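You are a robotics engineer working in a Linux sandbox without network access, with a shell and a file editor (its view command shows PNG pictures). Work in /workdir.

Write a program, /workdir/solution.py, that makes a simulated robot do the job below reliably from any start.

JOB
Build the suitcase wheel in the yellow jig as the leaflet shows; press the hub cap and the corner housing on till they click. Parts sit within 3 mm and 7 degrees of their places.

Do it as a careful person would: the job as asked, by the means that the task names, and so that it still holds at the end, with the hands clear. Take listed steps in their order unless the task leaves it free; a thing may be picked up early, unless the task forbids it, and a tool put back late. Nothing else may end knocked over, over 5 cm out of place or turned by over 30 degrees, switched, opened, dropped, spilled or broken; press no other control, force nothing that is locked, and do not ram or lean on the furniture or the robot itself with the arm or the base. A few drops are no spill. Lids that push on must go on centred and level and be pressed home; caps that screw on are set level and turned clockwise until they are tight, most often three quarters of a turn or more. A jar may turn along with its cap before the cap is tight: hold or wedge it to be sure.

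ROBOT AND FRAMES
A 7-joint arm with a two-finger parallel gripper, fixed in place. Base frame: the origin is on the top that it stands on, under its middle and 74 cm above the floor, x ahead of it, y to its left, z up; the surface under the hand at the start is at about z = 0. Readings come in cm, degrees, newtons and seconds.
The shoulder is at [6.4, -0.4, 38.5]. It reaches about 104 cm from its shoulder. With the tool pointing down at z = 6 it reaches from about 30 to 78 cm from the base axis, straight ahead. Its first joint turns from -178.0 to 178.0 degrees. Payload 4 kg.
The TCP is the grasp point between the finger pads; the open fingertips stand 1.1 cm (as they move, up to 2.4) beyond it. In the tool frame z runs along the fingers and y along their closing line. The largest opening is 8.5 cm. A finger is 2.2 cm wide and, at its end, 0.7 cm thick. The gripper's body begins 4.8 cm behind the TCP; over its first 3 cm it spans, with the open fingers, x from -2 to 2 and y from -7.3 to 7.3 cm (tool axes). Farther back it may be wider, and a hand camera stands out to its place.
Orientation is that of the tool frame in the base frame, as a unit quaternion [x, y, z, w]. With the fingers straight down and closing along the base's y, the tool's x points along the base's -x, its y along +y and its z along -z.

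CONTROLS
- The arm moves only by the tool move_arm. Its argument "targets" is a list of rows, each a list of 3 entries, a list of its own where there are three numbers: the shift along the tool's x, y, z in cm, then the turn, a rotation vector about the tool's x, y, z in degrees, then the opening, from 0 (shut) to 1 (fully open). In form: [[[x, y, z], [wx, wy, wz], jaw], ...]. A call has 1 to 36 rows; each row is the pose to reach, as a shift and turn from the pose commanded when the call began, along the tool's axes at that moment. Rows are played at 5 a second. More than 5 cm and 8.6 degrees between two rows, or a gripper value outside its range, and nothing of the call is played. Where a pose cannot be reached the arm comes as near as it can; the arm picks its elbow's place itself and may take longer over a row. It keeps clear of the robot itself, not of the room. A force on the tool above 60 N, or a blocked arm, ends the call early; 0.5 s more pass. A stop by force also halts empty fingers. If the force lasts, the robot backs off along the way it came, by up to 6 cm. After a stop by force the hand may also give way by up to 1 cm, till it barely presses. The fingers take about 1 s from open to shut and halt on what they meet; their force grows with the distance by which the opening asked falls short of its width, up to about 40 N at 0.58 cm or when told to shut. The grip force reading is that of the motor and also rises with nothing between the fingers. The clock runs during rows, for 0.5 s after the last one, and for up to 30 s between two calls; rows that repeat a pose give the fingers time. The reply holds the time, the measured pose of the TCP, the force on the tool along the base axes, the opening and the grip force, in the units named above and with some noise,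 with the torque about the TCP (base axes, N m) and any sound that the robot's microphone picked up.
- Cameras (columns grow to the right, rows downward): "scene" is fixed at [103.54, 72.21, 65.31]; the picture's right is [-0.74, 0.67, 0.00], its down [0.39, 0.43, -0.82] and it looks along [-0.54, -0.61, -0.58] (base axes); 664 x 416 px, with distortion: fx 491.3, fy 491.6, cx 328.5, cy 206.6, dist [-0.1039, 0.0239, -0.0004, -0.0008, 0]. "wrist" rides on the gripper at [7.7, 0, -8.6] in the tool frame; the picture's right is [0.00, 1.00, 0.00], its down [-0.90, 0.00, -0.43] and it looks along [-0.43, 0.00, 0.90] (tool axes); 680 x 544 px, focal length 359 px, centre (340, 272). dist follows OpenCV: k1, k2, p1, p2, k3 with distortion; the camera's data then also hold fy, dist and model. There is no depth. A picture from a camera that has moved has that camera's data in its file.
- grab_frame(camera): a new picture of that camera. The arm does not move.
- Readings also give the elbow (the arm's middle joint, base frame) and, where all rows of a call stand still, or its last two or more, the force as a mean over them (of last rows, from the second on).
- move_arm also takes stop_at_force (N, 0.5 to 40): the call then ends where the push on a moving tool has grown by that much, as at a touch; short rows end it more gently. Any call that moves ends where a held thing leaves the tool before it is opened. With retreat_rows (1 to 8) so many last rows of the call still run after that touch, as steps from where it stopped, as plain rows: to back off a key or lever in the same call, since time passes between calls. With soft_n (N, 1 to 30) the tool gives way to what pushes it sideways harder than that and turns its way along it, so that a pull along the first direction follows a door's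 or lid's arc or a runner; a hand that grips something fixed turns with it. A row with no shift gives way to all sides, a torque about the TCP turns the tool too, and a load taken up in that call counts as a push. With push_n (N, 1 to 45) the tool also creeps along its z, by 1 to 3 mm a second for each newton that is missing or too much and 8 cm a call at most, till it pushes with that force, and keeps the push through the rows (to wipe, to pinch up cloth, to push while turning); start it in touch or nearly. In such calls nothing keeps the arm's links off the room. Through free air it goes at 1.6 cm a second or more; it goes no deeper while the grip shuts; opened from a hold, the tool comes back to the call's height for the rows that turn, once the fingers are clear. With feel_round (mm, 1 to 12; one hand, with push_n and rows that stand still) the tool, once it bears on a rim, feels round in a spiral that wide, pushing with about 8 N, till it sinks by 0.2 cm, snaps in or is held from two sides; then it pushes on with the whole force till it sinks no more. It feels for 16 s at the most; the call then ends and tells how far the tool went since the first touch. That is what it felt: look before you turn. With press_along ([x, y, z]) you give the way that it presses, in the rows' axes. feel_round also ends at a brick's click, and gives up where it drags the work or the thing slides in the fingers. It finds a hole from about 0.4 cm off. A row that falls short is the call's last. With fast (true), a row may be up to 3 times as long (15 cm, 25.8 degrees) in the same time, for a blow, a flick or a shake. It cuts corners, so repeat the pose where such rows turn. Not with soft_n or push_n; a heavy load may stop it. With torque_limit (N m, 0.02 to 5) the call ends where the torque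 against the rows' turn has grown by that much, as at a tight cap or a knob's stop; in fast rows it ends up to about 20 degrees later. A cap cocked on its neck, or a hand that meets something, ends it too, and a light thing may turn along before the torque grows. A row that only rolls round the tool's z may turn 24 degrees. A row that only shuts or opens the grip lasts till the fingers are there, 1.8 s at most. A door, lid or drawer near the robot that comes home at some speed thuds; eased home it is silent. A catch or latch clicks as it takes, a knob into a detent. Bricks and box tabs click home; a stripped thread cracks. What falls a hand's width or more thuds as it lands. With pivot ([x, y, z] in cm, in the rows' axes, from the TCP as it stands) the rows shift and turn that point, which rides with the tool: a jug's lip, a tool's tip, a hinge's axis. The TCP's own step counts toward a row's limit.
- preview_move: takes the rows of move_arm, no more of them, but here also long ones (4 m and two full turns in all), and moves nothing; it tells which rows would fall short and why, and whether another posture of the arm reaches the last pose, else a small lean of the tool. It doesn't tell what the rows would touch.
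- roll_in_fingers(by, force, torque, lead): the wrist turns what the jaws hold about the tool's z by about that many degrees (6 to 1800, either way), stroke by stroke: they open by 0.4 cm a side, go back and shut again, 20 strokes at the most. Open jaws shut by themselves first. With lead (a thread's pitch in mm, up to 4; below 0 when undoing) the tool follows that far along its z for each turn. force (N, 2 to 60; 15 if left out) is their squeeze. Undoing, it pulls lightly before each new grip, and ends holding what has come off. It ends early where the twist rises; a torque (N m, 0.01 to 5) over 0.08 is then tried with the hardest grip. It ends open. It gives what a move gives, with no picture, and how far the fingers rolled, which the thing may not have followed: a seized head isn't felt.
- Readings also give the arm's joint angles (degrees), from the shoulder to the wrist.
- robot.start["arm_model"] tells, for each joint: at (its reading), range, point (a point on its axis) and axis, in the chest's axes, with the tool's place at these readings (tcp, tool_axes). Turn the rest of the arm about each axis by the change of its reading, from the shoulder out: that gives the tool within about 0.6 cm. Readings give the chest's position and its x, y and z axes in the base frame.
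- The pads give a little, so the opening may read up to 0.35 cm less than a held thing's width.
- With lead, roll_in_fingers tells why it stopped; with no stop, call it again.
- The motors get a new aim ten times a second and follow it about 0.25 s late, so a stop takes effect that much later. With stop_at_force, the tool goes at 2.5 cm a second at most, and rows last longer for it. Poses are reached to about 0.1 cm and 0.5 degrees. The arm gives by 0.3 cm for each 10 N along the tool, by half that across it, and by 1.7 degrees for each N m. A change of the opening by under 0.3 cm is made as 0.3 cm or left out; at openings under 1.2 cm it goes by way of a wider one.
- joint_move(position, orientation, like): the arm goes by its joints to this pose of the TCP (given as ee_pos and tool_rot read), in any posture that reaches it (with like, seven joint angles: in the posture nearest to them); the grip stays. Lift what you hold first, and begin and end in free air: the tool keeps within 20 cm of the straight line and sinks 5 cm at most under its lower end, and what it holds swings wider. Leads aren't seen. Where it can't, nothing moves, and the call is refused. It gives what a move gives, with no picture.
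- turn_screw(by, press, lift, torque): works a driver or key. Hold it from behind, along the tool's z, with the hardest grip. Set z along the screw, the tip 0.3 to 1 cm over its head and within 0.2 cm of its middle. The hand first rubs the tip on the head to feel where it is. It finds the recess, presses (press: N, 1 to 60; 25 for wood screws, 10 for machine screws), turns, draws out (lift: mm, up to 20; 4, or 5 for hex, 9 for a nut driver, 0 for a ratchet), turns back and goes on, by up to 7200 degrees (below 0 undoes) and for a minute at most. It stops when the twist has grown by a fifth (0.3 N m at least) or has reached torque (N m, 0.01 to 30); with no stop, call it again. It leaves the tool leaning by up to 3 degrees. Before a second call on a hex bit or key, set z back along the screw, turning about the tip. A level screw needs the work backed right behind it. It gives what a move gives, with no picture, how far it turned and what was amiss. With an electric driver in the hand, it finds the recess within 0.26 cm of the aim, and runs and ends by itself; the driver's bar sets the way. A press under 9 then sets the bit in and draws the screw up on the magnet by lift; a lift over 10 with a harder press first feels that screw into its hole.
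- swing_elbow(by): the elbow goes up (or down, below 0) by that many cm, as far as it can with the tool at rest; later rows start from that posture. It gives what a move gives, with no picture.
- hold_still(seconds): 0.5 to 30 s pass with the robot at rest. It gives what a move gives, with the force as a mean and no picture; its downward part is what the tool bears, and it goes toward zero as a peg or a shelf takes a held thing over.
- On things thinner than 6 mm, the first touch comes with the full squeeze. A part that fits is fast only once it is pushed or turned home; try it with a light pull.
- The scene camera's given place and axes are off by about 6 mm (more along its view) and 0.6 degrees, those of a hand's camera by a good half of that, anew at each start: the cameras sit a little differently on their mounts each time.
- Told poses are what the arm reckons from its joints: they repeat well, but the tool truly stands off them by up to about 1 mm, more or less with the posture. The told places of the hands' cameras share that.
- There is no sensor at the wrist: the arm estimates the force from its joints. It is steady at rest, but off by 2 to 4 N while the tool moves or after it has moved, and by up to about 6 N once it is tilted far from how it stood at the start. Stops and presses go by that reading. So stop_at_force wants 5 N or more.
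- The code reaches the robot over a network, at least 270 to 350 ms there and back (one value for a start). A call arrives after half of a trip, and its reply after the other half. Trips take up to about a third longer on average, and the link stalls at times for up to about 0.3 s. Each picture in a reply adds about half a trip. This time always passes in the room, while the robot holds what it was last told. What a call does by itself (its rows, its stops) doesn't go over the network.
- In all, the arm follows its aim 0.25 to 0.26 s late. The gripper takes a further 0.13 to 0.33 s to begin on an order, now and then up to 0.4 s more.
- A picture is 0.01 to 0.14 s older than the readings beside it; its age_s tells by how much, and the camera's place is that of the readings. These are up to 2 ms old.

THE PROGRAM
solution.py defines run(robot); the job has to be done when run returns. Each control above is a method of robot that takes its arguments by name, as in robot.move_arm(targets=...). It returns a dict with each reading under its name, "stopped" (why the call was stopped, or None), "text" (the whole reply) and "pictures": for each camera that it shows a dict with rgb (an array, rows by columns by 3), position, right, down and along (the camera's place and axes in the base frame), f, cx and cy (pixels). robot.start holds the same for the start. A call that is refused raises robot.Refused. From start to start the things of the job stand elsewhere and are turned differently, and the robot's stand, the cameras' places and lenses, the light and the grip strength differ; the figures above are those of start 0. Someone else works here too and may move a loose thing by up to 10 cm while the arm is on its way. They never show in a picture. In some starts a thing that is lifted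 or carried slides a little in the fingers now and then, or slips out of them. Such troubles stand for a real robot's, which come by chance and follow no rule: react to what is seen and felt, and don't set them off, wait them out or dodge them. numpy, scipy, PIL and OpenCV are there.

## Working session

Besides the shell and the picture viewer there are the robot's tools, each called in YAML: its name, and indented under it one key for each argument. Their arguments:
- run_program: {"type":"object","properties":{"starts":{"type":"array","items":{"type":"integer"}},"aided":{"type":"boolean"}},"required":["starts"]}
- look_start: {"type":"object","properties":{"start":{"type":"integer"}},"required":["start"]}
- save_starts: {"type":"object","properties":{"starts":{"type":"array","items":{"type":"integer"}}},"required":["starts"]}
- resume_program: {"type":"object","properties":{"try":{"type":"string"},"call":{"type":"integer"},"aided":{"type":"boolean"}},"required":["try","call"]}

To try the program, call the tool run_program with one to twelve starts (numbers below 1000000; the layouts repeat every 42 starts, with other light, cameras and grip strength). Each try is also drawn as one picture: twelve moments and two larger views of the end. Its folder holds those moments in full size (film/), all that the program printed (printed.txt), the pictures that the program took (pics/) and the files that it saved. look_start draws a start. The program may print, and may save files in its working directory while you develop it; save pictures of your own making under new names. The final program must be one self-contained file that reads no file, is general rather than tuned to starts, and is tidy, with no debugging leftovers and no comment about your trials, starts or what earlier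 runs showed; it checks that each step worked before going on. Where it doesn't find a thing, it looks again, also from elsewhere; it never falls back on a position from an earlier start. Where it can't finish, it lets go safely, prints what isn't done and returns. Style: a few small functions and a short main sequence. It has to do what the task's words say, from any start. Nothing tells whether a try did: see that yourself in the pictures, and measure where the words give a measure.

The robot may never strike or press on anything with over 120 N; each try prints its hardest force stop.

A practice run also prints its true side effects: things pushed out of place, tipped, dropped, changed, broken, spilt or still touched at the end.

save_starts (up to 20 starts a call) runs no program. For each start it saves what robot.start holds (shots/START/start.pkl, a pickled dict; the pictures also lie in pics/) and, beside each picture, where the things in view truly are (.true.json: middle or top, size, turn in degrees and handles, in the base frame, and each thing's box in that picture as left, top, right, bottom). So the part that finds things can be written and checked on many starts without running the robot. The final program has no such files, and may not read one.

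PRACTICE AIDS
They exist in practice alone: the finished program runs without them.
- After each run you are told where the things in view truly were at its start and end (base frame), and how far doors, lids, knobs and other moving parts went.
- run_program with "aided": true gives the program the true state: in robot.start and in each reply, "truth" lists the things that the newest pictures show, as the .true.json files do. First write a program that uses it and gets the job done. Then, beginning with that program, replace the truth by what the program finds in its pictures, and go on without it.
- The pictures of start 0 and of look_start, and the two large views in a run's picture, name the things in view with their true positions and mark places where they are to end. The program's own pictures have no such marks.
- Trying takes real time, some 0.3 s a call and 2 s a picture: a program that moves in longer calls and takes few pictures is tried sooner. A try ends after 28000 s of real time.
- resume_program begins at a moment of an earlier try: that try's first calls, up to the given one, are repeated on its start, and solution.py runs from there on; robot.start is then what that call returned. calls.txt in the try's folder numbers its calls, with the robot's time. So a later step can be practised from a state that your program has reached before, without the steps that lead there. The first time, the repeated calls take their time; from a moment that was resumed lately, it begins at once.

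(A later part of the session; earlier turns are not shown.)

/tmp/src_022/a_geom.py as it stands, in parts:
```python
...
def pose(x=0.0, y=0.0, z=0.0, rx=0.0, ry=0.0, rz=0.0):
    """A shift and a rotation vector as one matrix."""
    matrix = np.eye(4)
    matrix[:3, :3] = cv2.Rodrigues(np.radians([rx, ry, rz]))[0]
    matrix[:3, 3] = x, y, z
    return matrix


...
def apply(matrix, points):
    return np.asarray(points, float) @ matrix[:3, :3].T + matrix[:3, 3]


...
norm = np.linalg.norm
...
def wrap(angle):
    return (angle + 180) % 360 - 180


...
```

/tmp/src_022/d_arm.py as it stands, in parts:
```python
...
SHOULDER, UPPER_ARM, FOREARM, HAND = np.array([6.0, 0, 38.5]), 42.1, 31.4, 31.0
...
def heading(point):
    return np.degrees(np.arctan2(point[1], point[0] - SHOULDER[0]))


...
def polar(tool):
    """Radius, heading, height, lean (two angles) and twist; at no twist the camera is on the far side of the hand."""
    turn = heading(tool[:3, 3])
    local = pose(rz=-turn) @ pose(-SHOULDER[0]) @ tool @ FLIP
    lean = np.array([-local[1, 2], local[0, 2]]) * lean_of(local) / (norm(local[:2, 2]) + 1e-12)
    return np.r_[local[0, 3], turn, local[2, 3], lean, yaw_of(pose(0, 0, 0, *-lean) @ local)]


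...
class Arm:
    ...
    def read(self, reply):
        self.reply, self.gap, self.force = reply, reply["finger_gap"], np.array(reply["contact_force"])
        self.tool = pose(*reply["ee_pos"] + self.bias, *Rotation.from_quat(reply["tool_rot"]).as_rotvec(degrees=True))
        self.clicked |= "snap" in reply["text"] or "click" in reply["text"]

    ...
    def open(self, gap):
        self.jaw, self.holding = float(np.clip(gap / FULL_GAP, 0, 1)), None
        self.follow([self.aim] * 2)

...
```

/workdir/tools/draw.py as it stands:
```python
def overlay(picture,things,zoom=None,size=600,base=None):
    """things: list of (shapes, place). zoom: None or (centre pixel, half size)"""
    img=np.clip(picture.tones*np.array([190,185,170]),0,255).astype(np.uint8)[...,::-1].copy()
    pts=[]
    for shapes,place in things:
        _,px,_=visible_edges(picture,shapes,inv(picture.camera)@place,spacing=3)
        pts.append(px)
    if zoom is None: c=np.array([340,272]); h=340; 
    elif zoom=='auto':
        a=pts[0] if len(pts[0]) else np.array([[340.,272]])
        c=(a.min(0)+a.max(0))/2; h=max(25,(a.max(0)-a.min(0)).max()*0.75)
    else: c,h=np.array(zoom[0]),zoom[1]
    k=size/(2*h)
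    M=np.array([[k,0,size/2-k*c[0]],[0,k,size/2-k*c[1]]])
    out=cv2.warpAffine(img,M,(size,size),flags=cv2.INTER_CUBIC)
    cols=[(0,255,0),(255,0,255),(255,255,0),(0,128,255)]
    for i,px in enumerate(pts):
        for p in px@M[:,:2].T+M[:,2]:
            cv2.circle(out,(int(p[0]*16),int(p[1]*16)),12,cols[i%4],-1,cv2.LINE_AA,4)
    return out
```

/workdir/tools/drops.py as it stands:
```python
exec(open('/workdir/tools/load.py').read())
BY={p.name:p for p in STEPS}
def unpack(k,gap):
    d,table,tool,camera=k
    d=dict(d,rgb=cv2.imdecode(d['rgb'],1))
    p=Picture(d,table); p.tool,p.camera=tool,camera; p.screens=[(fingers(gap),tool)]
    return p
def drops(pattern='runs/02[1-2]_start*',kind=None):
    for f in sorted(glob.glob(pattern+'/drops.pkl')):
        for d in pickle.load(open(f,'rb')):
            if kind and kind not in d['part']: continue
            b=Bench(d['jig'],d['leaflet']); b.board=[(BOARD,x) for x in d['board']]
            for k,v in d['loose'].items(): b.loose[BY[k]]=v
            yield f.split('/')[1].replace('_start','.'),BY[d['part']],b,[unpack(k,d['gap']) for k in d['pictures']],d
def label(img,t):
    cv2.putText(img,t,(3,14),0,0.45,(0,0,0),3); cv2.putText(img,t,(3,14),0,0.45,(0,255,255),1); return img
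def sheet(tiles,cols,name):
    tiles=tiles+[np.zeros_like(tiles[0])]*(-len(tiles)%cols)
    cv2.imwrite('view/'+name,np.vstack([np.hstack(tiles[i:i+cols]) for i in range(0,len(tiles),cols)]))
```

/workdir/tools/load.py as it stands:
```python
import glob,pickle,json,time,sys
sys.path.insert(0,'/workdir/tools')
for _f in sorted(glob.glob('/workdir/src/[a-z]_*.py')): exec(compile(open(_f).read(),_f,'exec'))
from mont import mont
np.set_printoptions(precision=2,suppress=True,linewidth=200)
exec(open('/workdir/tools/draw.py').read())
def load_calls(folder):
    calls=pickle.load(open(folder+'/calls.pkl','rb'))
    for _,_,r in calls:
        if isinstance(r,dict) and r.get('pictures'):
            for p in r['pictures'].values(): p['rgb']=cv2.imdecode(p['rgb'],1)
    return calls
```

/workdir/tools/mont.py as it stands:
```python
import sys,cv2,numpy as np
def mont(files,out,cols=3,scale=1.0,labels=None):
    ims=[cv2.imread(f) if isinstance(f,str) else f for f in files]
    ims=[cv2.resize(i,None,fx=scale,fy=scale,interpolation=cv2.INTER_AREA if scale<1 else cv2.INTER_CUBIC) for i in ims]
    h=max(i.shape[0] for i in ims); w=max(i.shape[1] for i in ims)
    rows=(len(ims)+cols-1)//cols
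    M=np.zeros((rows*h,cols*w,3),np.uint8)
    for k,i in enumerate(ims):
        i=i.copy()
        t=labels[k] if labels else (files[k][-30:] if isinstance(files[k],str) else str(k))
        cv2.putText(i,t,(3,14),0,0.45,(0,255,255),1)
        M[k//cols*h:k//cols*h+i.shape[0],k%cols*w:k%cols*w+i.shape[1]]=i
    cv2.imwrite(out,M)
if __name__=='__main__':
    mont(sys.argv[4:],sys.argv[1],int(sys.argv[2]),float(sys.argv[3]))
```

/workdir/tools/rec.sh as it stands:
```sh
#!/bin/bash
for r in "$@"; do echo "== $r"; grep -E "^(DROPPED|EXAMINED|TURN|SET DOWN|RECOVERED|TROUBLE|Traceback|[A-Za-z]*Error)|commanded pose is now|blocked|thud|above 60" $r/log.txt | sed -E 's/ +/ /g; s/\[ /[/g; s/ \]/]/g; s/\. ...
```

```bash
cd /workdir; tools/rec.sh runs/023_start{0,1,2,10,19,21}
```

```text
== runs/023_start0
DROPPED axle pin row 3 of 7 at [82.43 13.33 14.5]
EXAMINED axle pin [88.88 8.62] m 0.43 [89.13 8.4 0.49] lean 96 pin [89.2, 8.4, 0.6] t96
TROUBLE axle pin the hand has no room to get there
EXAMINED axle pin [88.87 8.52] m 0.43 [89.14 8.41 0.52] lean 98 pin [89.2, 8.4, 0.6] t96
TURN axle pin at [87.45 10.5 0.88] lean 98 polar [82 8 3 -24 -24 -63.] -> lean 96 slope 34 tip in part [-0.11 -0.02 0.79]
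SET DOWN axle pin [-0.02 0 0.2] up [-0.98 -0.17 -0.1] polar [46.89 52.11 2.77 0.01 -34 0.02]
EXAMINED axle pin [36.6 39.31] m 0.57 [36.79 39.58 0.48] lean 96 pin [36.9, 39.6, 0.6] t96
TURN axle pin at [35.17 37.43 0.75] lean 96 polar [51 52 3 -1 36 1.] -> lean 0 slope 60 tip in part [-0.13 0 2.18]
SET DOWN axle pin [0.07 -0.05 0.3] up [0 0 1.] polar [53.8 37.12 3.35 0 -60 0.]
RECOVERED axle pin
SET DOWN axle pin [0.03 -0.01 0.18] up [0 0 1.] polar [44.99 62.13 5.29 -0.08 -0.29 -0.]
TROUBLE upper wheel it is no longer where it was seen
RECOVERED upper wheel
SET DOWN upper wheel [0.03 0.01 0.12] up [0 0 1.] polar [49.99 42.13 2.35 0.02 -0.04 -0.]
== runs/023_start1
#17 move n=9 t=36.9 p=[57.31, 23.42, 14.48] F=[0.5, 1.5, -1.3] gap=2.08 el=65 q7=-24 heard: thud
DROPPED axle pin row 5 of 9 at [58.69 25.09 14.5]
EXAMINED axle pin [66.35 27.29] m 0.46 [66.67 27.82 0.53] lean 97 pin [66.8, 27.7, 0.6] t96
TURN axle pin at [64.01 27.44 0.85] lean 97 polar [64 25 3 1 2 -17.] -> lean 96 slope 1 tip in part [0.7 -0 0.16]
SET DOWN axle pin [-0.04 0.02 0.03] up [-0.99 0 -0.1] polar [42.6 63.89 2.55 -0 1 0.]
EXAMINED axle pin [25.53 40.28] m 0.52 [25.69 40.6 0.54] lean 94 pin [25.8, 40.5, 0.6] t96
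TURN axle pin at [24.44 38.2 0.74] lean 94 polar [46 64 3 1 44 -2.] -> lean 0 slope 50 tip in part [-0.18 0 2.17]
SET DOWN axle pin [-0.05 -0.06 -0.05] up [0 0 1.] polar [53.97 48.89 3.83 0 -50 0.]
RECOVERED axle pin
SET DOWN axle pin [-0.06 -0.05 -0.01] up [0 0 1.] polar [50.01 63.89 5.48 -0.01 0.35 -0.]
#87 move n=10 t=214.3 p=[59.22, 21.13, 14.44] F=[1.6, 0.0, 0.2] gap=6.47 el=65 q7=-18 heard: thud
DROPPED lower wheel row 6 of 10 at [62.75 20.35 14.5]
EXAMINED upper wheel [66.01 19.07] m 0.43 [66.18 19.09 0.66] lean 179 wheel [66.3, 19.0, 0.7] t0
TURN upper wheel at [66.19 19.09 1.31] lean 179 polar [63 18 2 -0 1 2.] -> lean 180 slope 0 tip in part [0 0 1.2]
SET DOWN upper wheel [-0.04 0.03 0.04] up [-0 -0 -1.] polar [56 48.89 2.23 -0 0 -0.]
EXAMINED upper wheel [42.5 42.02] m 0.43 [42.58 42.05 0.65] lean 179 wheel [42.7, 42.0, 0.7] t0
TURN upper wheel at [42.59 42.06 1.3] lean 179 polar [55 49 2 1 -59 1.] -> lean 72 slope 48 tip in part [0.21 -0.58 0.32]
SET DOWN upper wheel [0.05 0.05 0.22] up [-0.33 0.89 0.31] polar [41.92 68.89 3.27 0 48 -0.]
EXAMINED upper wheel [21.26 39.25] m 0.76 [21.44 39.35 0.68] lean 0 
RECOVERED upper wheel
#151 move n=13 t=389.5 p=[33.08, 42.1, 14.38] F=[-1.8, -1.2, 1.2] gap=1.65 el=68 q7=-3 heard: thud | stopped in row 8: the held thing left the tool; the commanded pose is
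TROUBLE upper wheel it slipped out of the fingers
EXAMINED upper wheel [25.64 41.21] m 0.78 [25.69 41.22 0.67] lean 0 
RECOVERED upper wheel
SET DOWN upper wheel [0.02 -0.08 0.06] up [0 0 1.] polar [56 48.89 2.53 0.02 -0.07 -0.]
== runs/023_start2
DROPPED axle pin row 5 of 9 at [52.5 -2.49 14.5]
EXAMINED axle pin [45.59 -0.23] m 0.51 [45.9 -0.41 0.83] lean 87 pin [45.8, -0.2, 1.0] t86
TURN axle pin at [45.18 2.2 0.7] lean 87 polar [39 3 3 -3 -1 -78.] -> lean 96 slope 6 tip in part [0.61 -0 0.1]
SET DOWN axle pin [-0.06 -0 0.05] up [-0.99 0 -0.1] polar [37.75 -45.38 2.55 -0 6 0.]
EXAMINED axle pin [33.89 -28.74] m 0.52 [34.21 -28.74 0.6] lean 95 pin [34.1, -28.5, 0.6] t96
TURN axle pin at [32.29 -26.85 0.86] lean 95 polar [42 -46 3 -1 45 1.] -> lean 0 slope 50 tip in part [-0.24 0 2.22]
#59 move n=23 t=156.2 p=[35.72, -29.56, 14.51] F=[-0.4, 0.6, 1.1] gap=0.0 el=56 q7=15 stopped in row 5: the held thing left the tool; the commanded pose is now the measur
TROUBLE axle pin it slipped out of the fingers
EXAMINED axle pin [37.23 -29.68] m 0.57 [37.51 -29.99 0.58] lean 95 pin [37.4, -29.8, 0.6] t96
TURN axle pin at [35.2 -28.59 0.8] lean 95 polar [44 -43 3 -7 34 12.] -> lean 0 slope 60 tip in part [-0.06 0 2.14]
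SET DOWN axle pin [-0.01 0 0.24] up [0 0 1.] polar [53.94 -30.38 3.38 0 -60 0.]
RECOVERED axle pin
SET DOWN axle pin [0.04 -0.01 -0.06] up [0 0 1.] polar [56 -30.38 5.35 0.12 0.01 0.01]
#108 move n=10 t=271.0 p=[44.3, -10.03, 14.58] F=[0.7, -0.2, 0.3] gap=6.47 el=73 q7=14 heard: thud
DROPPED lower wheel row 6 of 10 at [44.27 -13.45 14.5]
EXAMINED upper wheel [47.42 -15.56] m 0.37 [47.41 -15.65 0.64] lean 177 wheel [47.3, -15.5, 0.7] t0; bearing [43.6, -16.6, 0.3] t0
TURN upper wheel at [47.44 -15.67 1.29] lean 177 polar [45 -21 2 12 30 -23.] -> lean 90 slope 60 tip in part [-0.25 0.68 0.7]
SET DOWN upper wheel [-0.05 0.07 -0.12] up [0.34 -0.94 0.] polar [59.96 -20.38 2.81 0 -60 0.]
EXAMINED upper wheel [63.74 -21.83] m 0.27 [63.9 -21.9 2.61] lean 89 wheel [63.8, -21.7, 2.5] t90
TURN upper wheel at [63.29 -21.68 2.6] lean 89 polar [62 -21 4 -0 9 1.] -> lean 72 slope 8 tip in part [-0.98 0 0.48]
SET DOWN upper wheel [0.03 -0 0.33] up [0.95 0 0.31] polar [39.86 -45.38 3.04 -0 -8 -0.]
EXAMINED upper wheel [31.86 -27.03] m 0.71 [31.84 -27.11 0.57] lean 0 wheel [31.8, -26.9, 0.7] t180
RECOVERED upper wheel
SET DOWN upper wheel [-0.06 0.01 0.13] up [0 0 1.] polar [45.02 -40.38 2.35 0.01 -0.02 -0.]
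== runs/023_start10
DROPPED axle pin row 7 of 11 at [63.62 9.76 14.5]
EXAMINED axle pin [66.4 6.4] m 0.10 [66.34 6.89 3.5] lean 0 pin [66.1, 6.9, 3.5] t0
EXAMINED axle pin [33.2 21.66] m -0.04 [32.21 22.89 0.85] lean 94 wheel [32.8, 23.4, 0.7] t180
EXAMINED axle pin [17.78 10.34] m 0.00 
EXAMINED axle pin [21.24 -5.65] m 0.00 
EXAMINED axle pin [69.17 14.98] m 0.00 bearing [68.4, 16.6, 0.3] t0
EXAMINED axle pin [53.37 4.89] m 0.00 cap [52.5, 2.4, 0.6] t0
EXAMINED axle pin [44.44 -3.39] m 0.00 housing [41.3, -0.5, 2.8] t90
EXAMINED axle pin [38.51 -9.11] m 0.00 
#78 move n=9 t=191.3 p=[30.05, -20.59, 20.6] F=[0.7, -1.1, -1.6] gap=8.52 el=61 q7=44 the upper arm leant on something, up to 72 N | hardest press of base, trunk or arm s
TROUBLE axle pin the arm was stopped on its way (stopped in row 7: the arm was blocked (upper arm on something outside); the commanded pose is now the measured one)
EXAMINED axle pin [66.46 6.35] m 0.07 [66.35 6.88 3.55] lean 0 pin [66.1, 6.9, 3.5] t0
EXAMINED axle pin [52.72 4.84] m 0.00 cap [52.5, 2.4, 0.6] t0
EXAMINED axle pin [76.07 9.64] m 0.00 
EXAMINED axle pin [44.3 -3.25] m -0.35 [45.49 -2.4 2.13] lean 90 housing [41.3, -0.5, 2.8] t90
EXAMINED axle pin [34.34 20.23] m 0.00 wheel [32.8, 23.4, 0.7] t180
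EXAMINED axle pin [31.15 13.3] m 0.00 
EXAMINED axle pin [34.57 -2.77] m 0.00 
EXAMINED axle pin [20.67 44.41] m 0.00 
EXAMINED axle pin [-12.83 31.41] m 0.00 
EXAMINED axle pin [-42.14 26.6] m 0.00 
EXAMINED axle pin [64.06 7.59] m 0.28 [63.48 8.12 0.92] lean 94 pin [66.1, 6.9, 3.5] t0
TURN axle pin at [66 7.14 1.1] lean 94 polar [60 7 3 1 1 -28.] -> lean 96 slope 1 tip in part [0.63 0 0.76]
TROUBLE axle pin the fingers missed it
EXAMINED axle pin [65.34 6.52] m 0.09 [66.34 6.86 3.57] lean 0 pin [66.1, 6.9, 3.5] t0
EXAMINED axle pin [78.57 3.73] m 0.00 [77.72 6.3 2.96] lean 2 fork [81.2, 7.0, 2.5] t90
#187 move n=9 t=441.6 p=[54.6, -4.16, 11.03] F=[-0.9, 0.2, -0.8] gap=8.48 el=47 q7=-54 the upper arm leant on something, up to 58 N | hardest press of base, trunk or arm 
TROUBLE axle pin the arm was stopped on its way (stopped in row 7: the arm was blocked (upper arm on something outside); the commanded pose is now the measured one)
#197 move n=9 t=461.3 p=[61.86, 8.74, 14.51] F=[1.2, 0.1, 0.6] gap=6.56 el=48 q7=-54 heard: thud | hardest press of base, trunk or arm so far: 72 N | stops so far: 2
DROPPED lower wheel row 5 of 9 at [62.63 5.54 14.5]
EXAMINED upper wheel [62.48 3.44] m 0.40 [62.49 3.09 0.61] lean 180 pin [63.0, 8.4, 1.7] t88; wheel [62.3, 3.1, 0.7] t0
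TURN upper wheel at [62.5 3.09 1.26] lean 180 polar [56 3 2 -10 -43 -13.] -> lean 90 slope 45 tip in part [-0.62 -0.22 0.46]
SET DOWN upper wheel [11.8 -12.47 18.55] up [0.94 0.34 0.] polar [42.67 57.15 3.42 -0 45 0.]
#219 move n=2 t=515.2 p=[40.78, 23.36, 21.93] F=[1.7, 0.3, 0.6] gap=6.6 el=52 q7=-72 heard: thud | hardest press of base, trunk or arm so far: 72 N | stops so far: 2 err=
#226 move n=20 t=535.4 p=[15.98, -27.95, 23.19] F=[0.6, 0.6, 0.3] gap=8.52 el=79 q7=41 hardest press of base, trunk or arm so far: 72 N | stops so far: 3, the hardest at 
TROUBLE upper wheel the arm was stopped on its way (stopped in row 11: the force on the tool passed its limit at 63 N (the readings are from after the stop); the commande
EXAMINED upper wheel [43.4 -0.24] m 0.00 housing [41.3, -0.5, 2.8] t90
#244 move n=20 t=579.6 p=[36.06, -29.05, 31.41] F=[0.5, -0.7, -0.6] gap=8.52 el=78 q7=17 hardest press of base, trunk or arm so far: 72 N | stops so far: 4, the hardest a
TROUBLE upper wheel the arm was stopped on its way (stopped in row 16: the force on the tool passed its limit at 60 N (the readings are from after the stop); the commande
EXAMINED upper wheel [43.61 -0.28] m 0.00 housing [41.3, -0.5, 2.8] t90
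#264 move n=8 t=624.3 p=[33.74, -29.84, 16.77] F=[2.0, 2.1, 2.0] gap=8.48 el=73 q7=111 hardest press of base, trunk or arm so far: 72 N | stops so far: 5, the hardest at 
TROUBLE upper wheel the arm was stopped on its way (stopped in row 5: the force on the tool passed its limit at 75 N (the readings are from after the stop); the commanded
== runs/023_start19
#17 move n=7 t=35.9 p=[38.92, 19.02, 14.51] F=[-0.5, -1.7, -2.2] gap=2.08 el=73 q7=20 heard: thud
DROPPED axle pin row 3 of 7 at [37.41 20.12 14.5]
EXAMINED axle pin [32.21 18.12] m 0.35 [32.29 17.87 0.45] lean 96 pin [32.4, 18.1, 0.6] t96
TURN axle pin at [34.32 19.65 0.71] lean 96 polar [34 35 2 0 -1 6.] -> lean 96 slope 1 tip in part [0.69 0 0.16]
SET DOWN axle pin [-0 0.05 -0.08] up [-0.99 0 -0.1] polar [58.4 -6.16 2.58 -0 -1 -0.]
EXAMINED axle pin [61.84 -5.88] m 0.56 [61.5 -5.78 0.61] lean 97 pin [61.8, -5.7, 0.6] t96
TURN axle pin at [64.18 -6.05 0.94] lean 97 polar [55 -6 2 0 -57 0.] -> lean 0 slope 40 tip in part [-0.19 0 1.1]
SET DOWN axle pin [-0.03 -0.04 0.08] up [0 0 1.] polar [46.63 -11.16 3.04 0 40 -0.]
RECOVERED axle pin
SET DOWN axle pin [0.03 0.09 0.01] up [0 0 1.] polar [50.01 -11.15 5.5 -0.05 0.5 -0.01]
#87 move n=11 t=221.4 p=[41.59, 10.47, 14.45] F=[-2.4, -2.7, -2.7] gap=6.55 el=69 q7=14 heard: thud
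DROPPED lower wheel row 7 of 11 at [38.6 7.95 14.5]
EXAMINED upper wheel [31.8 6.55] m 0.35 [31.75 6.57 0.63] lean 177 wheel [32.0, 6.7, 0.7] t0
TURN upper wheel at [31.78 6.6 1.28] lean 177 polar [27 14 2 6 31 -15.] -> lean 90 slope 60 tip in part [0.59 0.34 0.64]
SET DOWN upper wheel [0.11 0.01 4.54] up [-0.87 -0.5 0.] polar [60.02 -6.16 2.9 -0 -60 -0.]
EXAMINED upper wheel [74.17 -7.45] m 0.43 [74.24 -7.49 0.56] lean 179 wheel [74.5, -7.3, 0.7] t0
TURN upper wheel at [74.25 -7.49 1.21] lean 179 polar [67 -6 2 -4 -59 -3.] -> lean 72 slope 48 tip in part [0.3 0.52 0.3]
TROUBLE upper wheel the fingers missed it
EXAMINED upper wheel [74.14 -7.47] m 0.42 [74.23 -7.47 0.55] lean 179 wheel [74.5, -7.3, 0.7] t0
TURN upper wheel at [74.24 -7.47 1.2] lean 179 polar [67 -6 2 -4 -59 -4.] -> lean 72 slope 48 tip in part [-0.1 -0.59 0.3]
TROUBLE upper wheel the fingers missed it
EXAMINED upper wheel [74.23 -7.5] m 0.44 [74.24 -7.49 0.58] lean 179 wheel [74.5, -7.3, 0.7] t0
TURN upper wheel at [74.25 -7.49 1.23] lean 179 polar [67 -6 2 -4 -59 -4.] -> lean 72 slope 48 tip in part [0.46 0.39 0.31]
TROUBLE upper wheel the fingers missed it
== runs/023_start21
#17 move n=9 t=36.2 p=[50.95, 14.75, 14.5] F=[-0.1, -0.5, 1.1] gap=2.08 el=69 q7=34 heard: thud
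DROPPED axle pin row 5 of 9 at [52.13 13.89 14.5]
EXAMINED axle pin [57.47 15.63] m 0.00 
EXAMINED axle pin [54.25 8.99] m 0.51 [54.02 8.53 0.58] lean 97 pin [54.0, 8.6, 0.6] t96
TURN axle pin at [53.31 11.12 0.93] lean 97 polar [49 10 3 2 0 -84.] -> lean 96 slope 1 tip in part [0.42 -0 2.84]
SET DOWN axle pin [0.04 0.03 0.23] up [-0.99 0 -0.1] polar [45.3 45.72 2.38 -0 1 0.]
EXAMINED axle pin [37.48 32.38] m 0.57 [37.57 32.52 0.54] lean 94 pin [37.5, 32.4, 0.5] t96
TURN axle pin at [35.67 30.6 0.71] lean 94 polar [46 46 3 0 44 -0.] -> lean 0 slope 50 tip in part [-0.15 0 2.14]
SET DOWN axle pin [-0 -0.03 0.11] up [0 0 1.] polar [53.96 45.72 3.71 0 -50 0.]
RECOVERED axle pin
SET DOWN axle pin [0.04 -0.02 0.08] up [0 0 1.] polar [50.02 45.72 5.41 -0.05 0.48 -0.]
TROUBLE upper wheel it is no longer where it was seen
RECOVERED upper wheel
SET DOWN upper wheel [0.05 -0.01 0.09] up [0 0 1.] polar [40.56 40.73 2.69 -0.06 19.97 -0.02]
```

View /workdir/runs/023_start10/film.png

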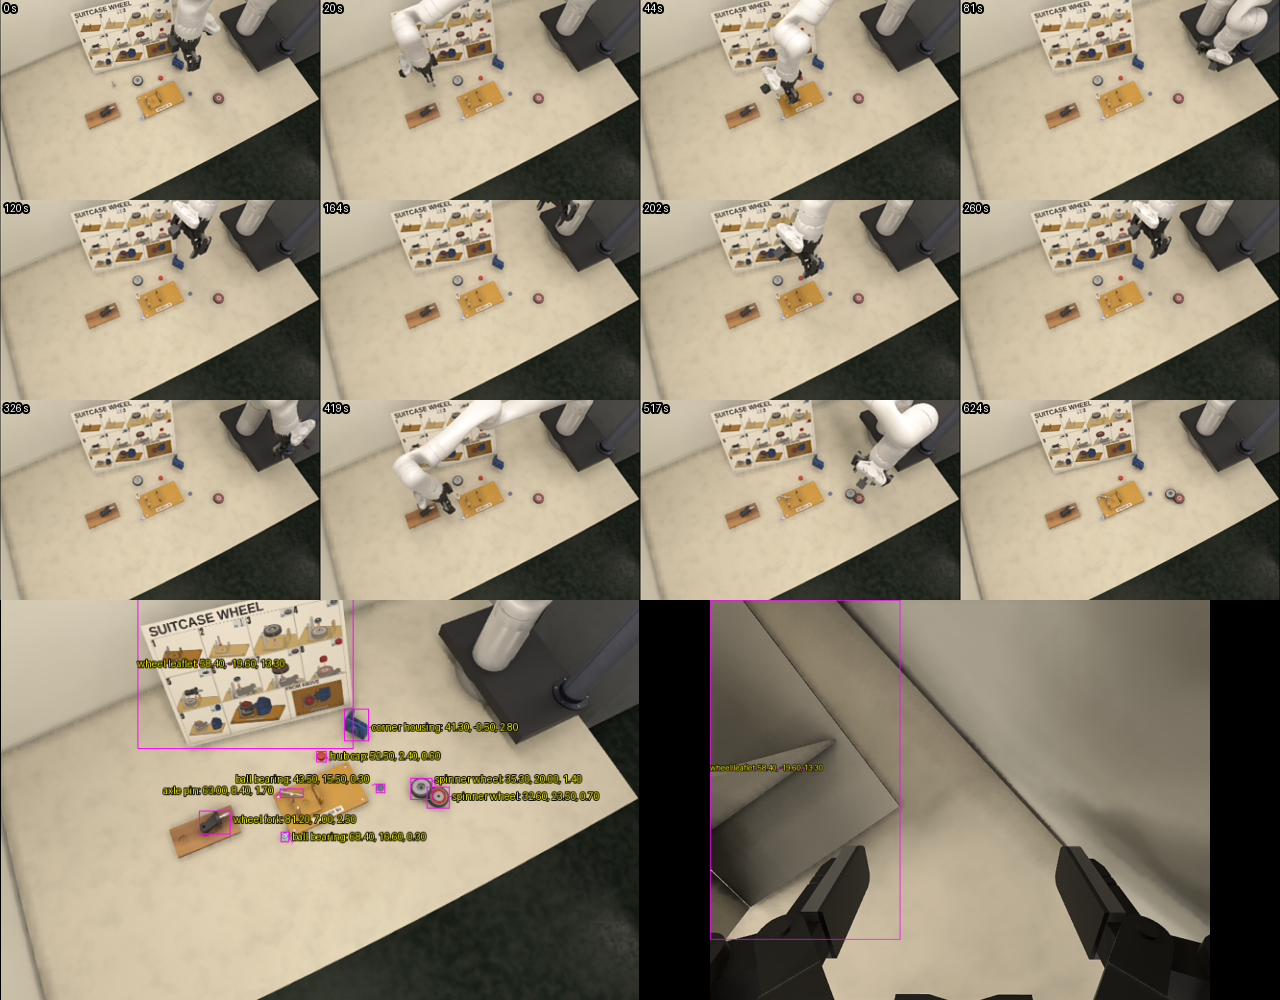

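```bash
cd /workdir && grep -nE "^#(7[0-9]|18[3-7]|21[4-9]|22[0-6]) " runs/023_start10/log.txt | cut -c1-330; grep -n "jig" runs/023_start10/log.txt | head -3
```

```text
94:#70 picture 32 wrist
95:#71 move n=18 t=172.6 p=[34.04, -5.88, 15.82] F=[1.1, 0.8, 0.1] gap=8.52 el=73 q7=-55   err=[0, -2, 2] 0.3
96:#72 picture 33 wrist
97:#73 move n=9 t=175.7 p=[40.39, -2.03, 13.99] F=[-0.2, -0.5, -0.6] gap=8.52 el=58 q7=-84   err=[5, -3, -1] 0.4
98:#74 picture 34 wrist
100:#75 move n=14 t=180.0 p=[40.24, -6.7, 15.22] F=[-0.1, -0.1, -0.3] gap=8.52 el=72 q7=-39   err=[6, 3, -2] 0.2
101:#76 picture 35 wrist
102:#77 move n=34 t=188.3 p=[31.26, -20.57, 32.97] F=[0.5, 0.0, -0.3] gap=8.52 el=65 q7=42  
103:#78 move n=9 t=191.3 p=[30.05, -20.59, 20.6] F=[0.7, -1.1, -1.6] gap=8.52 el=61 q7=44  the upper arm leant on something, up to 72 N | hardest press of base, trunk or arm so far: 72 N | stops so far: 1 | stopped in row 7: the arm was blocked (upper arm on something outside); the commanded pose is now the measured one err=[-82
105:#79 move n=2 t=192.5 p=[30.05, -20.58, 20.6] F=[0.7, -0.9, -1.5] gap=8.52 el=61 q7=44  hardest press of base, trunk or arm so far: 72 N | stops so far: 1 err=[0, 1, 0] 0.1
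239:#183 move n=8 t=436.0 p=[58.28, 1.32, 11.18] F=[1.1, 0.8, 1.0] gap=8.48 el=44 q7=-45  hardest press of base, trunk or arm so far: 72 N | stops so far: 1 err=[-443, 4, -463] 22.4
240:#184 picture 82 wrist
241:#185 move n=8 t=438.9 p=[59.8, -8.83, 9.94] F=[0.9, 2.1, -0.3] gap=8.52 el=42 q7=-23  hardest press of base, trunk or arm so far: 72 N | stops so far: 1 err=[-484, 3, -601] 22.5
242:#186 picture 83 wrist
243:#187 move n=9 t=441.6 p=[54.6, -4.16, 11.03] F=[-0.9, 0.2, -0.8] gap=8.48 el=47 q7=-54  the upper arm leant on something, up to 58 N | hardest press of base, trunk or arm so far: 72 N | stops so far: 2 | stopped in row 7: the arm was blocked (upper arm on something outside); the commanded pose is now the measured one err=[-2
285:#214 move n=2 t=503.6 p=[61.46, 3.16, 3.1] F=[-0.7, -1.8, -1.1] gap=4.84 el=38 q7=-118  hardest press of base, trunk or arm so far: 72 N | stops so far: 2 err=[-2, -1, -2] 0.2
286:#215 move n=5 t=505.5 p=[61.45, 3.19, 5.14] F=[-1.3, -1.5, -2.3] gap=4.84 el=39 q7=-117  hardest press of base, trunk or arm so far: 72 N | stops so far: 2 err=[-3, 2, 2] 0.2
287:#216 move n=30 t=510.1 p=[47.18, 25.88, 14.43] F=[1.1, -0.4, -1.2] gap=4.84 el=47 q7=-63  out of reach, approached as far as the arm can: row 17 (row 17: joint 1 at its end (1 is at the shoulder); short by 1.4 cm and 3.0 degrees) | hardest press of base, trunk or arm so far: 72 N | stops so far: 2 err=[1820, -992, 403] 50.5
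288:#217 move n=26 t=511.5 p=[47.77, 25.98, 13.65] F=[0.3, 0.9, 1.5] gap=4.84 el=46 q7=-62 {'stop_at_force': 6} out of reach, approached as far as the arm can: row 3 (row 3: joint 1 at its end (1 is at the shoulder); short by 0.5 cm and 0.0 degrees) | hardest press of base, trunk or arm so far: 72 N | stops so far: 2 err=[1879, 
289:#218 move n=5 t=513.4 p=[40.78, 23.33, 21.95] F=[1.5, 0.5, 0.2] gap=4.84 el=52 q7=-72  hardest press of base, trunk or arm so far: 72 N | stops so far: 2 err=[1180, -1247, 822] 50.5
291:#219 move n=2 t=515.2 p=[40.78, 23.36, 21.93] F=[1.7, 0.3, 0.6] gap=6.6 el=52 q7=-72  heard: thud | hardest press of base, trunk or arm so far: 72 N | stops so far: 2 err=[1180, -1244, 820] 50.7
292:#220 move n=7 t=517.4 p=[37.0, 22.02, 26.46] F=[0.1, 0.8, 0.1] gap=6.6 el=56 q7=-75  hardest press of base, trunk or arm so far: 72 N | stops so far: 2 err=[802, -1378, 673] 50.6
293:#221 move n=2 t=519.2 p=[37.0, 22.02, 26.45] F=[0.0, 1.1, 0.1] gap=8.52 el=56 q7=-75  hardest press of base, trunk or arm so far: 72 N | stops so far: 2 err=[802, -1378, 672] 50.6
294:#222 move n=12 t=521.5 p=[30.37, 19.26, 30.56] F=[-0.4, -0.7, -0.6] gap=8.52 el=68 q7=-112  out of reach, approached as far as the arm can: row 7 (row 7: joint 4 at its end (1 is at the shoulder); short by 1.4 cm and 6.0 degrees) | hardest press of base, trunk or arm so far: 72 N | stops so far: 2 err=[386, -1273, -292] 34.6
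295:#223 picture 92 wrist
297:#224 move n=12 t=530.8 p=[36.51, -11.21, 31.01] F=[0.0, 0.0, -0.2] gap=8.52 el=80 q7=29  hardest press of base, trunk or arm so far: 72 N | stops so far: 2 err=[-1070, -2007, -237] 34.4
298:#225 picture 93 wrist
300:#226 move n=20 t=535.4 p=[15.98, -27.95, 23.19] F=[0.6, 0.6, 0.3] gap=8.52 el=79 q7=41  hardest press of base, trunk or arm so far: 72 N | stops so far: 3, the hardest at 63 N | stopped in row 11: the force on the tool passed its limit at 63 N (the readings are from after the stop); the commanded pose is now the measured one
24:   seat tool yaw in jig 180 [ 56.46  12.17   6.45  -0.22  -0.67 -12.31]
260:   seat tool yaw in jig -180 [ 56.52  12.15   3.87  -0.05  -0.12 -12.28]
```

```bash
cd /workdir && python - <<'E'
exec(open('tools/load.py').read())
C=pickle.load(open('runs/023_start10/calls.pkl','rb'))
for i,(n,kw,r) in enumerate(C):
    if isinstance(r,dict) and 'ee_pos' in r and ('reach' in r['text'] or 170<=i<=183 or 188<=i<=215):
        ex=[l for l in r["text"].split("\n") if l.split(":")[0] not in ("clock", "ee_pos", "tool_rot", "contact_force", "mean force", "torque", "finger_gap", "gripper_force", "joint angles", "elbow", "joints allow a turn about the tool's z of", "chest position", "chest axes","hardest press of base, trunk or arm so far","stops so far")]
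        T=pose(*r['ee_pos'],*Rotation.from_quat(r['tool_rot']).as_rotvec(degrees=True))
        print(i,len(kw.get('targets',[])),polar(T).round(),np.round(r['joint angles']).astype(int),'el',np.round(r['elbow']).astype(int),' | '.join(ex)[:330])
E
```

```text
122 28 [ 29.  31.  15. -16.   5. -51.] [ 175  -72   94  130   73   91 -142] el [46 -2 52] out of reach, approached as far as the arm can: row 15 (row 15: joint 1 at its end (1 is at the shoulder); short by 0.4 cm and 3.0 degrees)
133 18 [27. 79. 26. 27.  1. 27.] [175 -50  93 128  28  53   7] el [38 -1 66] out of reach, approached as far as the arm can: row 16 (row 16: joint 1 at its end (1 is at the shoulder); short by 2.2 cm and 2.0 degrees)
135 7 [28. 77. 26. 27.  1. 29.] [175 -53  91 127  32  54   4] el [39 -2 64] out of reach, approached as far as the arm can: row 2 (row 2: joint 1 at its end (1 is at the shoulder); short by 1.5 cm and 0.0 degrees)
139 15 [ 20.  95.  29.  30. -17.  15.] [162 -60  64 145  34  49 -12] el [ 41 -10  60] out of reach, approached as far as the arm can: row 3 (row 3: joint 4 at its end (1 is at the shoulder); short by 1.8 cm and 2.0 degrees)
145 13 [ 24. 103.  31.  29. -22.  17.] [172 -57  62 142  34  45 -11] el [41 -4 62] out of reach, approached as far as the arm can: row 5 (row 5: the arm would meet the robot's body; short by 2.6 cm and 3.0 degrees)
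149 8 [ 25.  88.  27.  40. -25.  29.] [164 -85  66 145  55  54 -13] el [ 47 -10  43] out of reach, approached as far as the arm can: row 4 (row 4: joint 4 at its end (1 is at the shoulder); short by 0.4 cm and 1.0 degrees)
151 29 [69. -2. 16.  4.  8. 18.] [175 -84 104   2  72 103  19] el [48 -3 44] out of reach, approached as far as the arm can: row 25 (row 25: joint 1, 4 at its end (1 is at the shoulder); short by 3.5 cm and 5.0 degrees)
153 11 [69. -2. 16.  4.  8. 18.] [174 -84 104   2  72 103  19] el [48 -3 43] out of reach, approached as far as the arm can: row 2 (row 2: joint 1, 4 at its end (1 is at the shoulder); short by 3.4 cm and 3.0 degrees)
155 7 [69. -2. 16.  4.  7. 19.] [175 -84 104   2  72 103  20] el [48 -3 43] out of reach, approached as far as the arm can: row 2 (row 2: joint 1, 4 at its end (1 is at the shoulder); short by 2.4 cm and 0.0 degrees)
162 12 [66.  2. 22.  4. 11. -3.] [176 -79 105   9  69 110  -6] el [47 -2 47] out of reach, approached as far as the arm can: row 7 (row 7: joint 1 at its end (1 is at the shoulder); short by 2.2 cm and 3.0 degrees)
167 6 [66.  2. 23.  4. 11. -3.] [175 -78 105  11  69 110  -7] el [47 -2 48] out of reach, approached as far as the arm can: row 4 (row 4: joint 1 at its end (1 is at the shoulder); short by 1.3 cm and 0.0 degrees)
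169 11 [67.  2. 25.  4.  9. -1.] [176 -77 105   7  69 110  -3] el [47 -1 49] out of reach, approached as far as the arm can: row 2 (row 2: joint 1 at its end (1 is at the shoulder); short by 0.7 cm and 1.0 degrees)
171 9 [56. 12. 12.  7. 15. -7.] [162 -82 103  62  63  92 -36] el [ 46 -12  45] 
173 7 [55.  2. 11.  5. 16.  3.] [153 -83 104  62  64  93 -27] el [ 44 -18  44] 
175 8 [50.  7. 12.  5. -6. -3.] [141 -74 103 105  80  66 -60] el [ 38 -24  50] 
177 8 [65.  8.  6.  6. 13. -6.] [175 -92  97  20  76  98 -14] el [48 -2 38] out of reach, approached as far as the arm can: row 6 (row 6: joint 1 at its end (1 is at the shoulder); short by 2.0 cm and 2.0 degrees)
179 6 [65. -1.  6.  4. 14.  3.] [168 -92  98  20  77  98  -6] el [47 -8 38] 
181 8 [59.  3.  6.  4. -9. -2.] [145 -86 101  86  89  71 -50] el [ 41 -23  42] 
183 8 [52.  1. 11.  3. 14. -6.] [148 -83 100  74  69  91 -45] el [ 42 -21  44] 
188 2 [49. -5. 11.  1.  1.  1.] [134 -80  98  98  79  80 -54] el [ 35 -29  47] the upper arm leant on something, up to 11 N
189 8 [57. -1. 11.  0. -0.  1.] [145 -81 100  81  80  82 -44] el [ 41 -23  46] 
191 17 [57. -1.  3.  0. -0.  1.] [145 -88 104  80  85  76 -45] el [ 41 -23  41] 
193 6 [57. -1.  2. -0.  0.  1.] [146 -88 105  79  85  76 -44] el [ 42 -22  40] 
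194 2 [57. -1.  2. -0.  0.  1.] [146 -88 105  79  85  76 -44] el [ 42 -22  40] 
196 6 [57. -1.  4. -0.  0.  1.] [146 -86 104  80  84  78 -44] el [ 41 -23  42] 
197 9 [57.  9. 15. -0. -0. -9.] [154 -77  99  81  76  84 -54] el [ 43 -16  48] heard: thud
198 2 [57.  9. 14. -0. -0. -9.] [154 -77  99  81  76  84 -54] el [ 43 -16  48] 
199 8 [ 54.   9.  34.   0. -16.   0.] [144 -60  82  93  72  85 -52] el [ 36 -20  60] 
201 8 [55.  9. 16. -1. -9. -5.] [149 -75  97  96  83  77 -60] el [ 41 -20  50] 
203 7 [55. -2. 16.  1. -9.  6.] [137 -76  96  96  83  77 -49] el [ 37 -27  50] 
205 8 [ 49.   3.  14.   0. -31.   0.] [134 -77  99 130 118  72 -89] el [ 36 -28  48] 
207 9 [ 42.  12.  33.  -0. -16.  -0.] [135 -55  73 114  66  82 -63] el [ 31 -23  63] 
209 2 [ 42.  12.  33.  -0. -16.  -0.] [135 -55  73 114  66  82 -63] el [ 31 -23  63] 
210 12 [ 56.   3.   9. -10. -44. -13.] [ 147  -84  116  126  144   82 -116] el [ 42 -22  44] 
211 14 [ 56.   3.   3. -10. -44. -13.] [ 147  -92  122  122  153   82 -118] el [ 42 -22  38] 
212 11 [ 56.   3.   3. -10. -44. -13.] [ 147  -92  122  122  154   82 -118] el [ 42 -22  38] stopped in row 5: the force on the tool changed by as much as was asked; the commanded pose now lies on the row's line, as far along as the tool got
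213 2 [ 56.   3.   3. -10. -44. -13.] [ 147  -92  121  123  153   82 -118] el [ 42 -22  38] 
214 2 [ 56.   3.   3. -10. -44. -13.] [ 147  -92  121  123  153   82 -118] el [ 42 -22  38] 
215 5 [ 56.   3.   5. -10. -44. -13.] [ 147  -90  119  124  150   82 -117] el [ 42 -22  39] 
216 30 [49. 32. 14. -5.  4. -6.] [175 -79  94  94  78  91 -63] el [47 -2 47] out of reach, approached as far as the arm can: row 17 (row 17: joint 1 at its end (1 is at the shoulder); short by 1.4 cm and 3.0 degrees)
217 26 [49. 32. 14. -5.  4. -6.] [175 -81  94  94  80  92 -62] el [47 -2 46] out of reach, approached as far as the arm can: row 3 (row 3: joint 1 at its end (1 is at the shoulder); short by 0.5 cm and 0.0 degrees)
222 12 [ 31.  38.  31. -11. -29. -11.] [ 165  -47   61  145   71   85 -112] el [35 -7 68] out of reach, approached as far as the arm can: row 7 (row 7: joint 4 at its end (1 is at the shoulder); short by 1.4 cm and 6.0 degrees)
```

```bash
cd /workdir && cat > /tmp/el.py <<'E'
exec(open('tools/load.py').read())
for f in sorted(glob.glob(sys.argv[1])):
    try: C=pickle.load(open(f+'/calls.pkl','rb'))
    except Exception: continue
    rows=[]
    for i,(n,kw,r) in enumerate(C):
        if isinstance(r,dict) and 'ee_pos' in r and i>3:
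            T=pose(*r['ee_pos'],*Rotation.from_quat(r['tool_rot']).as_rotvec(degrees=True))
            w=T[:3,3]-HAND*T[:3,2]; h=heading(w); e=apply(pose(rz=-h)@pose(-6),r['elbow']); q=r['joint angles']
            rows.append((i,e[1],wrap(q[0]-h),q[1],q[2],norm(w-SHOULDER),*polar(T)[[0,3,4]],'out of reach' in r['text']))
    R=np.array(rows); k=abs(R[:,1]).argmax(); j=abs(R[:,2]).argmax()
    print(f[5:].replace('_start','.'),'side',R[k,[0,1,5,6,7,8]].round().astype(int).tolist(),'q1',R[j,[0,2,3,4,5]].round().astype(int).tolist(),'n>15:',(abs(R[:,1])>15).sum(),'oor',int(R[:,-1].sum()))
E
python /tmp/el.py 'runs/0[12][78023]_start*'
```

```text
010.0 side [6, 7, 54, 54, 0, 0] q1 [8, 14, 50, 25, 54] n>15: 0 oor 0
010.1 side [56, -3, 53, 53, 0, 0] q1 [56, -4, 51, -6, 53] n>15: 0 oor 0
010.14 side [33, 9, 54, 54, 0, 0] q1 [32, 16, 50, 29, 54] n>15: 0 oor 0
017.0 side [44, 8, 55, 57, -1, -5] q1 [6, 25, 7, 29, 42] n>15: 0 oor 0
017.11 side [115, -7, 29, 28, 10, 1] q1 [4, 23, 7, 26, 42] n>15: 0 oor 0
017.12 side [36, 8, 42, 58, -13, -33] q1 [36, 16, 51, 23, 42] n>15: 0 oor 0
017.14 side [19, 9, 50, 53, -1, -5] q1 [6, 31, 7, 35, 42] n>15: 0 oor 0
017.2 side [90, -10, 28, 16, -14, 21] q1 [188, -40, 6, -42, 39] n>15: 0 oor 0
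017.21 side [19, 8, 50, 50, 0, 0] q1 [6, 31, 7, 35, 42] n>15: 0 oor 0
017.25 side [107, 5, 46, 46, 0, 0] q1 [8, 25, 7, 28, 41] n>15: 0 oor 0
017.3 side [17, 9, 50, 50, 0, 0] q1 [25, 30, 7, 34, 41] n>15: 0 oor 0
017.5 side [195, -10, 50, 50, 0, 0] q1 [6, -22, 8, -25, 42] n>15: 0 oor 0
017.6 side [27, 3, 43, 53, -4, -19] q1 [6, 12, 7, 14, 41] n>15: 0 oor 0
017.7 side [17, 1, 59, 59, 0, 0] q1 [17, 3, 53, 6, 59] n>15: 0 oor 0
017.9 side [9, 9, 51, 51, 0, 0] q1 [6, 26, 7, 30, 42] n>15: 0 oor 0
018.10 side [43, -4, 41, 40, 0, 0] q1 [6, -13, 7, -14, 41] n>15: 0 oor 0
018.13 side [19, 8, 59, 59, 0, 0] q1 [6, 30, 7, 34, 42] n>15: 0 oor 0
018.15 side [96, -6, 58, 58, 0, 0] q1 [8, -21, 8, -24, 42] n>15: 0 oor 0
018.16 side [19, 7, 57, 59, -2, -5] q1 [6, 21, 7, 24, 42] n>15: 0 oor 0
018.17 side [21, 4, 44, 54, -8, -19] q1 [25, 9, 42, 14, 45] n>15: 0 oor 0
018.18 side [28, 11, 52, 52, 0, 0] q1 [6, 23, 7, 26, 42] n>15: 0 oor 0
018.19 side [34, 9, 49, 41, 5, 15] q1 [6, 29, 7, 33, 42] n>15: 0 oor 0
018.20 side [4, -3, 54, 57, 0, -17] q1 [127, -15, 8, -17, 42] n>15: 0 oor 0
018.22 side [114, -5, 52, 52, 0, 0] q1 [25, -15, 7, -17, 41] n>15: 0 oor 0
018.23 side [181, -7, 60, 60, 0, 0] q1 [181, -10, 59, -20, 60] n>15: 0 oor 0
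018.24 side [34, 8, 48, 48, 0, -1] q1 [6, 26, 7, 30, 42] n>15: 0 oor 0
018.8 side [9, -8, 55, 55, 0, 0] q1 [6, -32, 10, -36, 42] n>15: 0 oor 0
020.1 side [43, 20, 46, 49, -44, -17] q1 [44, 33, 65, 53, 46] n>15: 9 oor 0
020.10 side [95, -21, 51, 52, 24, -5] q1 [98, -32, 66, -62, 52] n>15: 7 oor 0
020.2 side [89, 24, 43, 41, -16, 1] q1 [40, 101, 18, 123, 34] n>15: 57 oor 0
020.25 side [55, 15, 40, 41, -20, -5] q1 [105, -47, -3, -43, 34] n>15: 0 oor 0
020.4 side [161, -9, 43, 58, 8, -29] q1 [6, 22, 10, 26, 42] n>15: 0 oor 0
020.7 side [43, -8, 54, 54, 0, 0] q1 [43, -13, 54, -23, 54] n>15: 0 oor 0
022.0 side [72, 12, 55, 60, -11, -11] q1 [94, 35, 12, 42, 42] n>15: 0 oor 0
022.1 side [138, -6, 43, 43, 0, 0] q1 [60, -24, 8, -27, 40] n>15: 0 oor 0
022.10 side [120, -7, 56, 56, 2, -1] q1 [72, -22, 12, -26, 42] n>15: 0 oor 0
022.19 side [55, -6, 32, 54, 0, -60] q1 [19, 28, 0, 29, 37] n>15: 0 oor 0
022.2 side [107, 19, 35, 55, 0, -48] q1 [72, -49, 20, -63, 42] n>15: 8 oor 0
022.21 side [24, -12, 28, 21, 0, -15] q1 [24, 41, -25, 24, 28] n>15: 0 oor 0
023.0 side [45, 8, 71, 82, -23, -24] q1 [42, 26, 11, 31, 42] n>15: 0 oor 0
023.1 side [36, -6, 43, 43, 0, 1] q1 [42, -27, 9, -30, 40] n>15: 0 oor 0
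023.10 side [143, -31, 27, 22, 34, -12] q1 [155, 178, -84, 104, 74] n>15: 74 oor 16
023.19 side [109, 30, 35, 60, -1, -59] q1 [106, 56, 126, 85, 38] n>15: 50 oor 1
023.2 side [25, 15, 28, 35, -25, -18] q1 [19, -38, 13, -45, 41] n>15: 2 oor 0
023.21 side [36, 14, 49, 49, 3, 0] q1 [33, 31, 11, 37, 42] n>15: 0 oor 0
```

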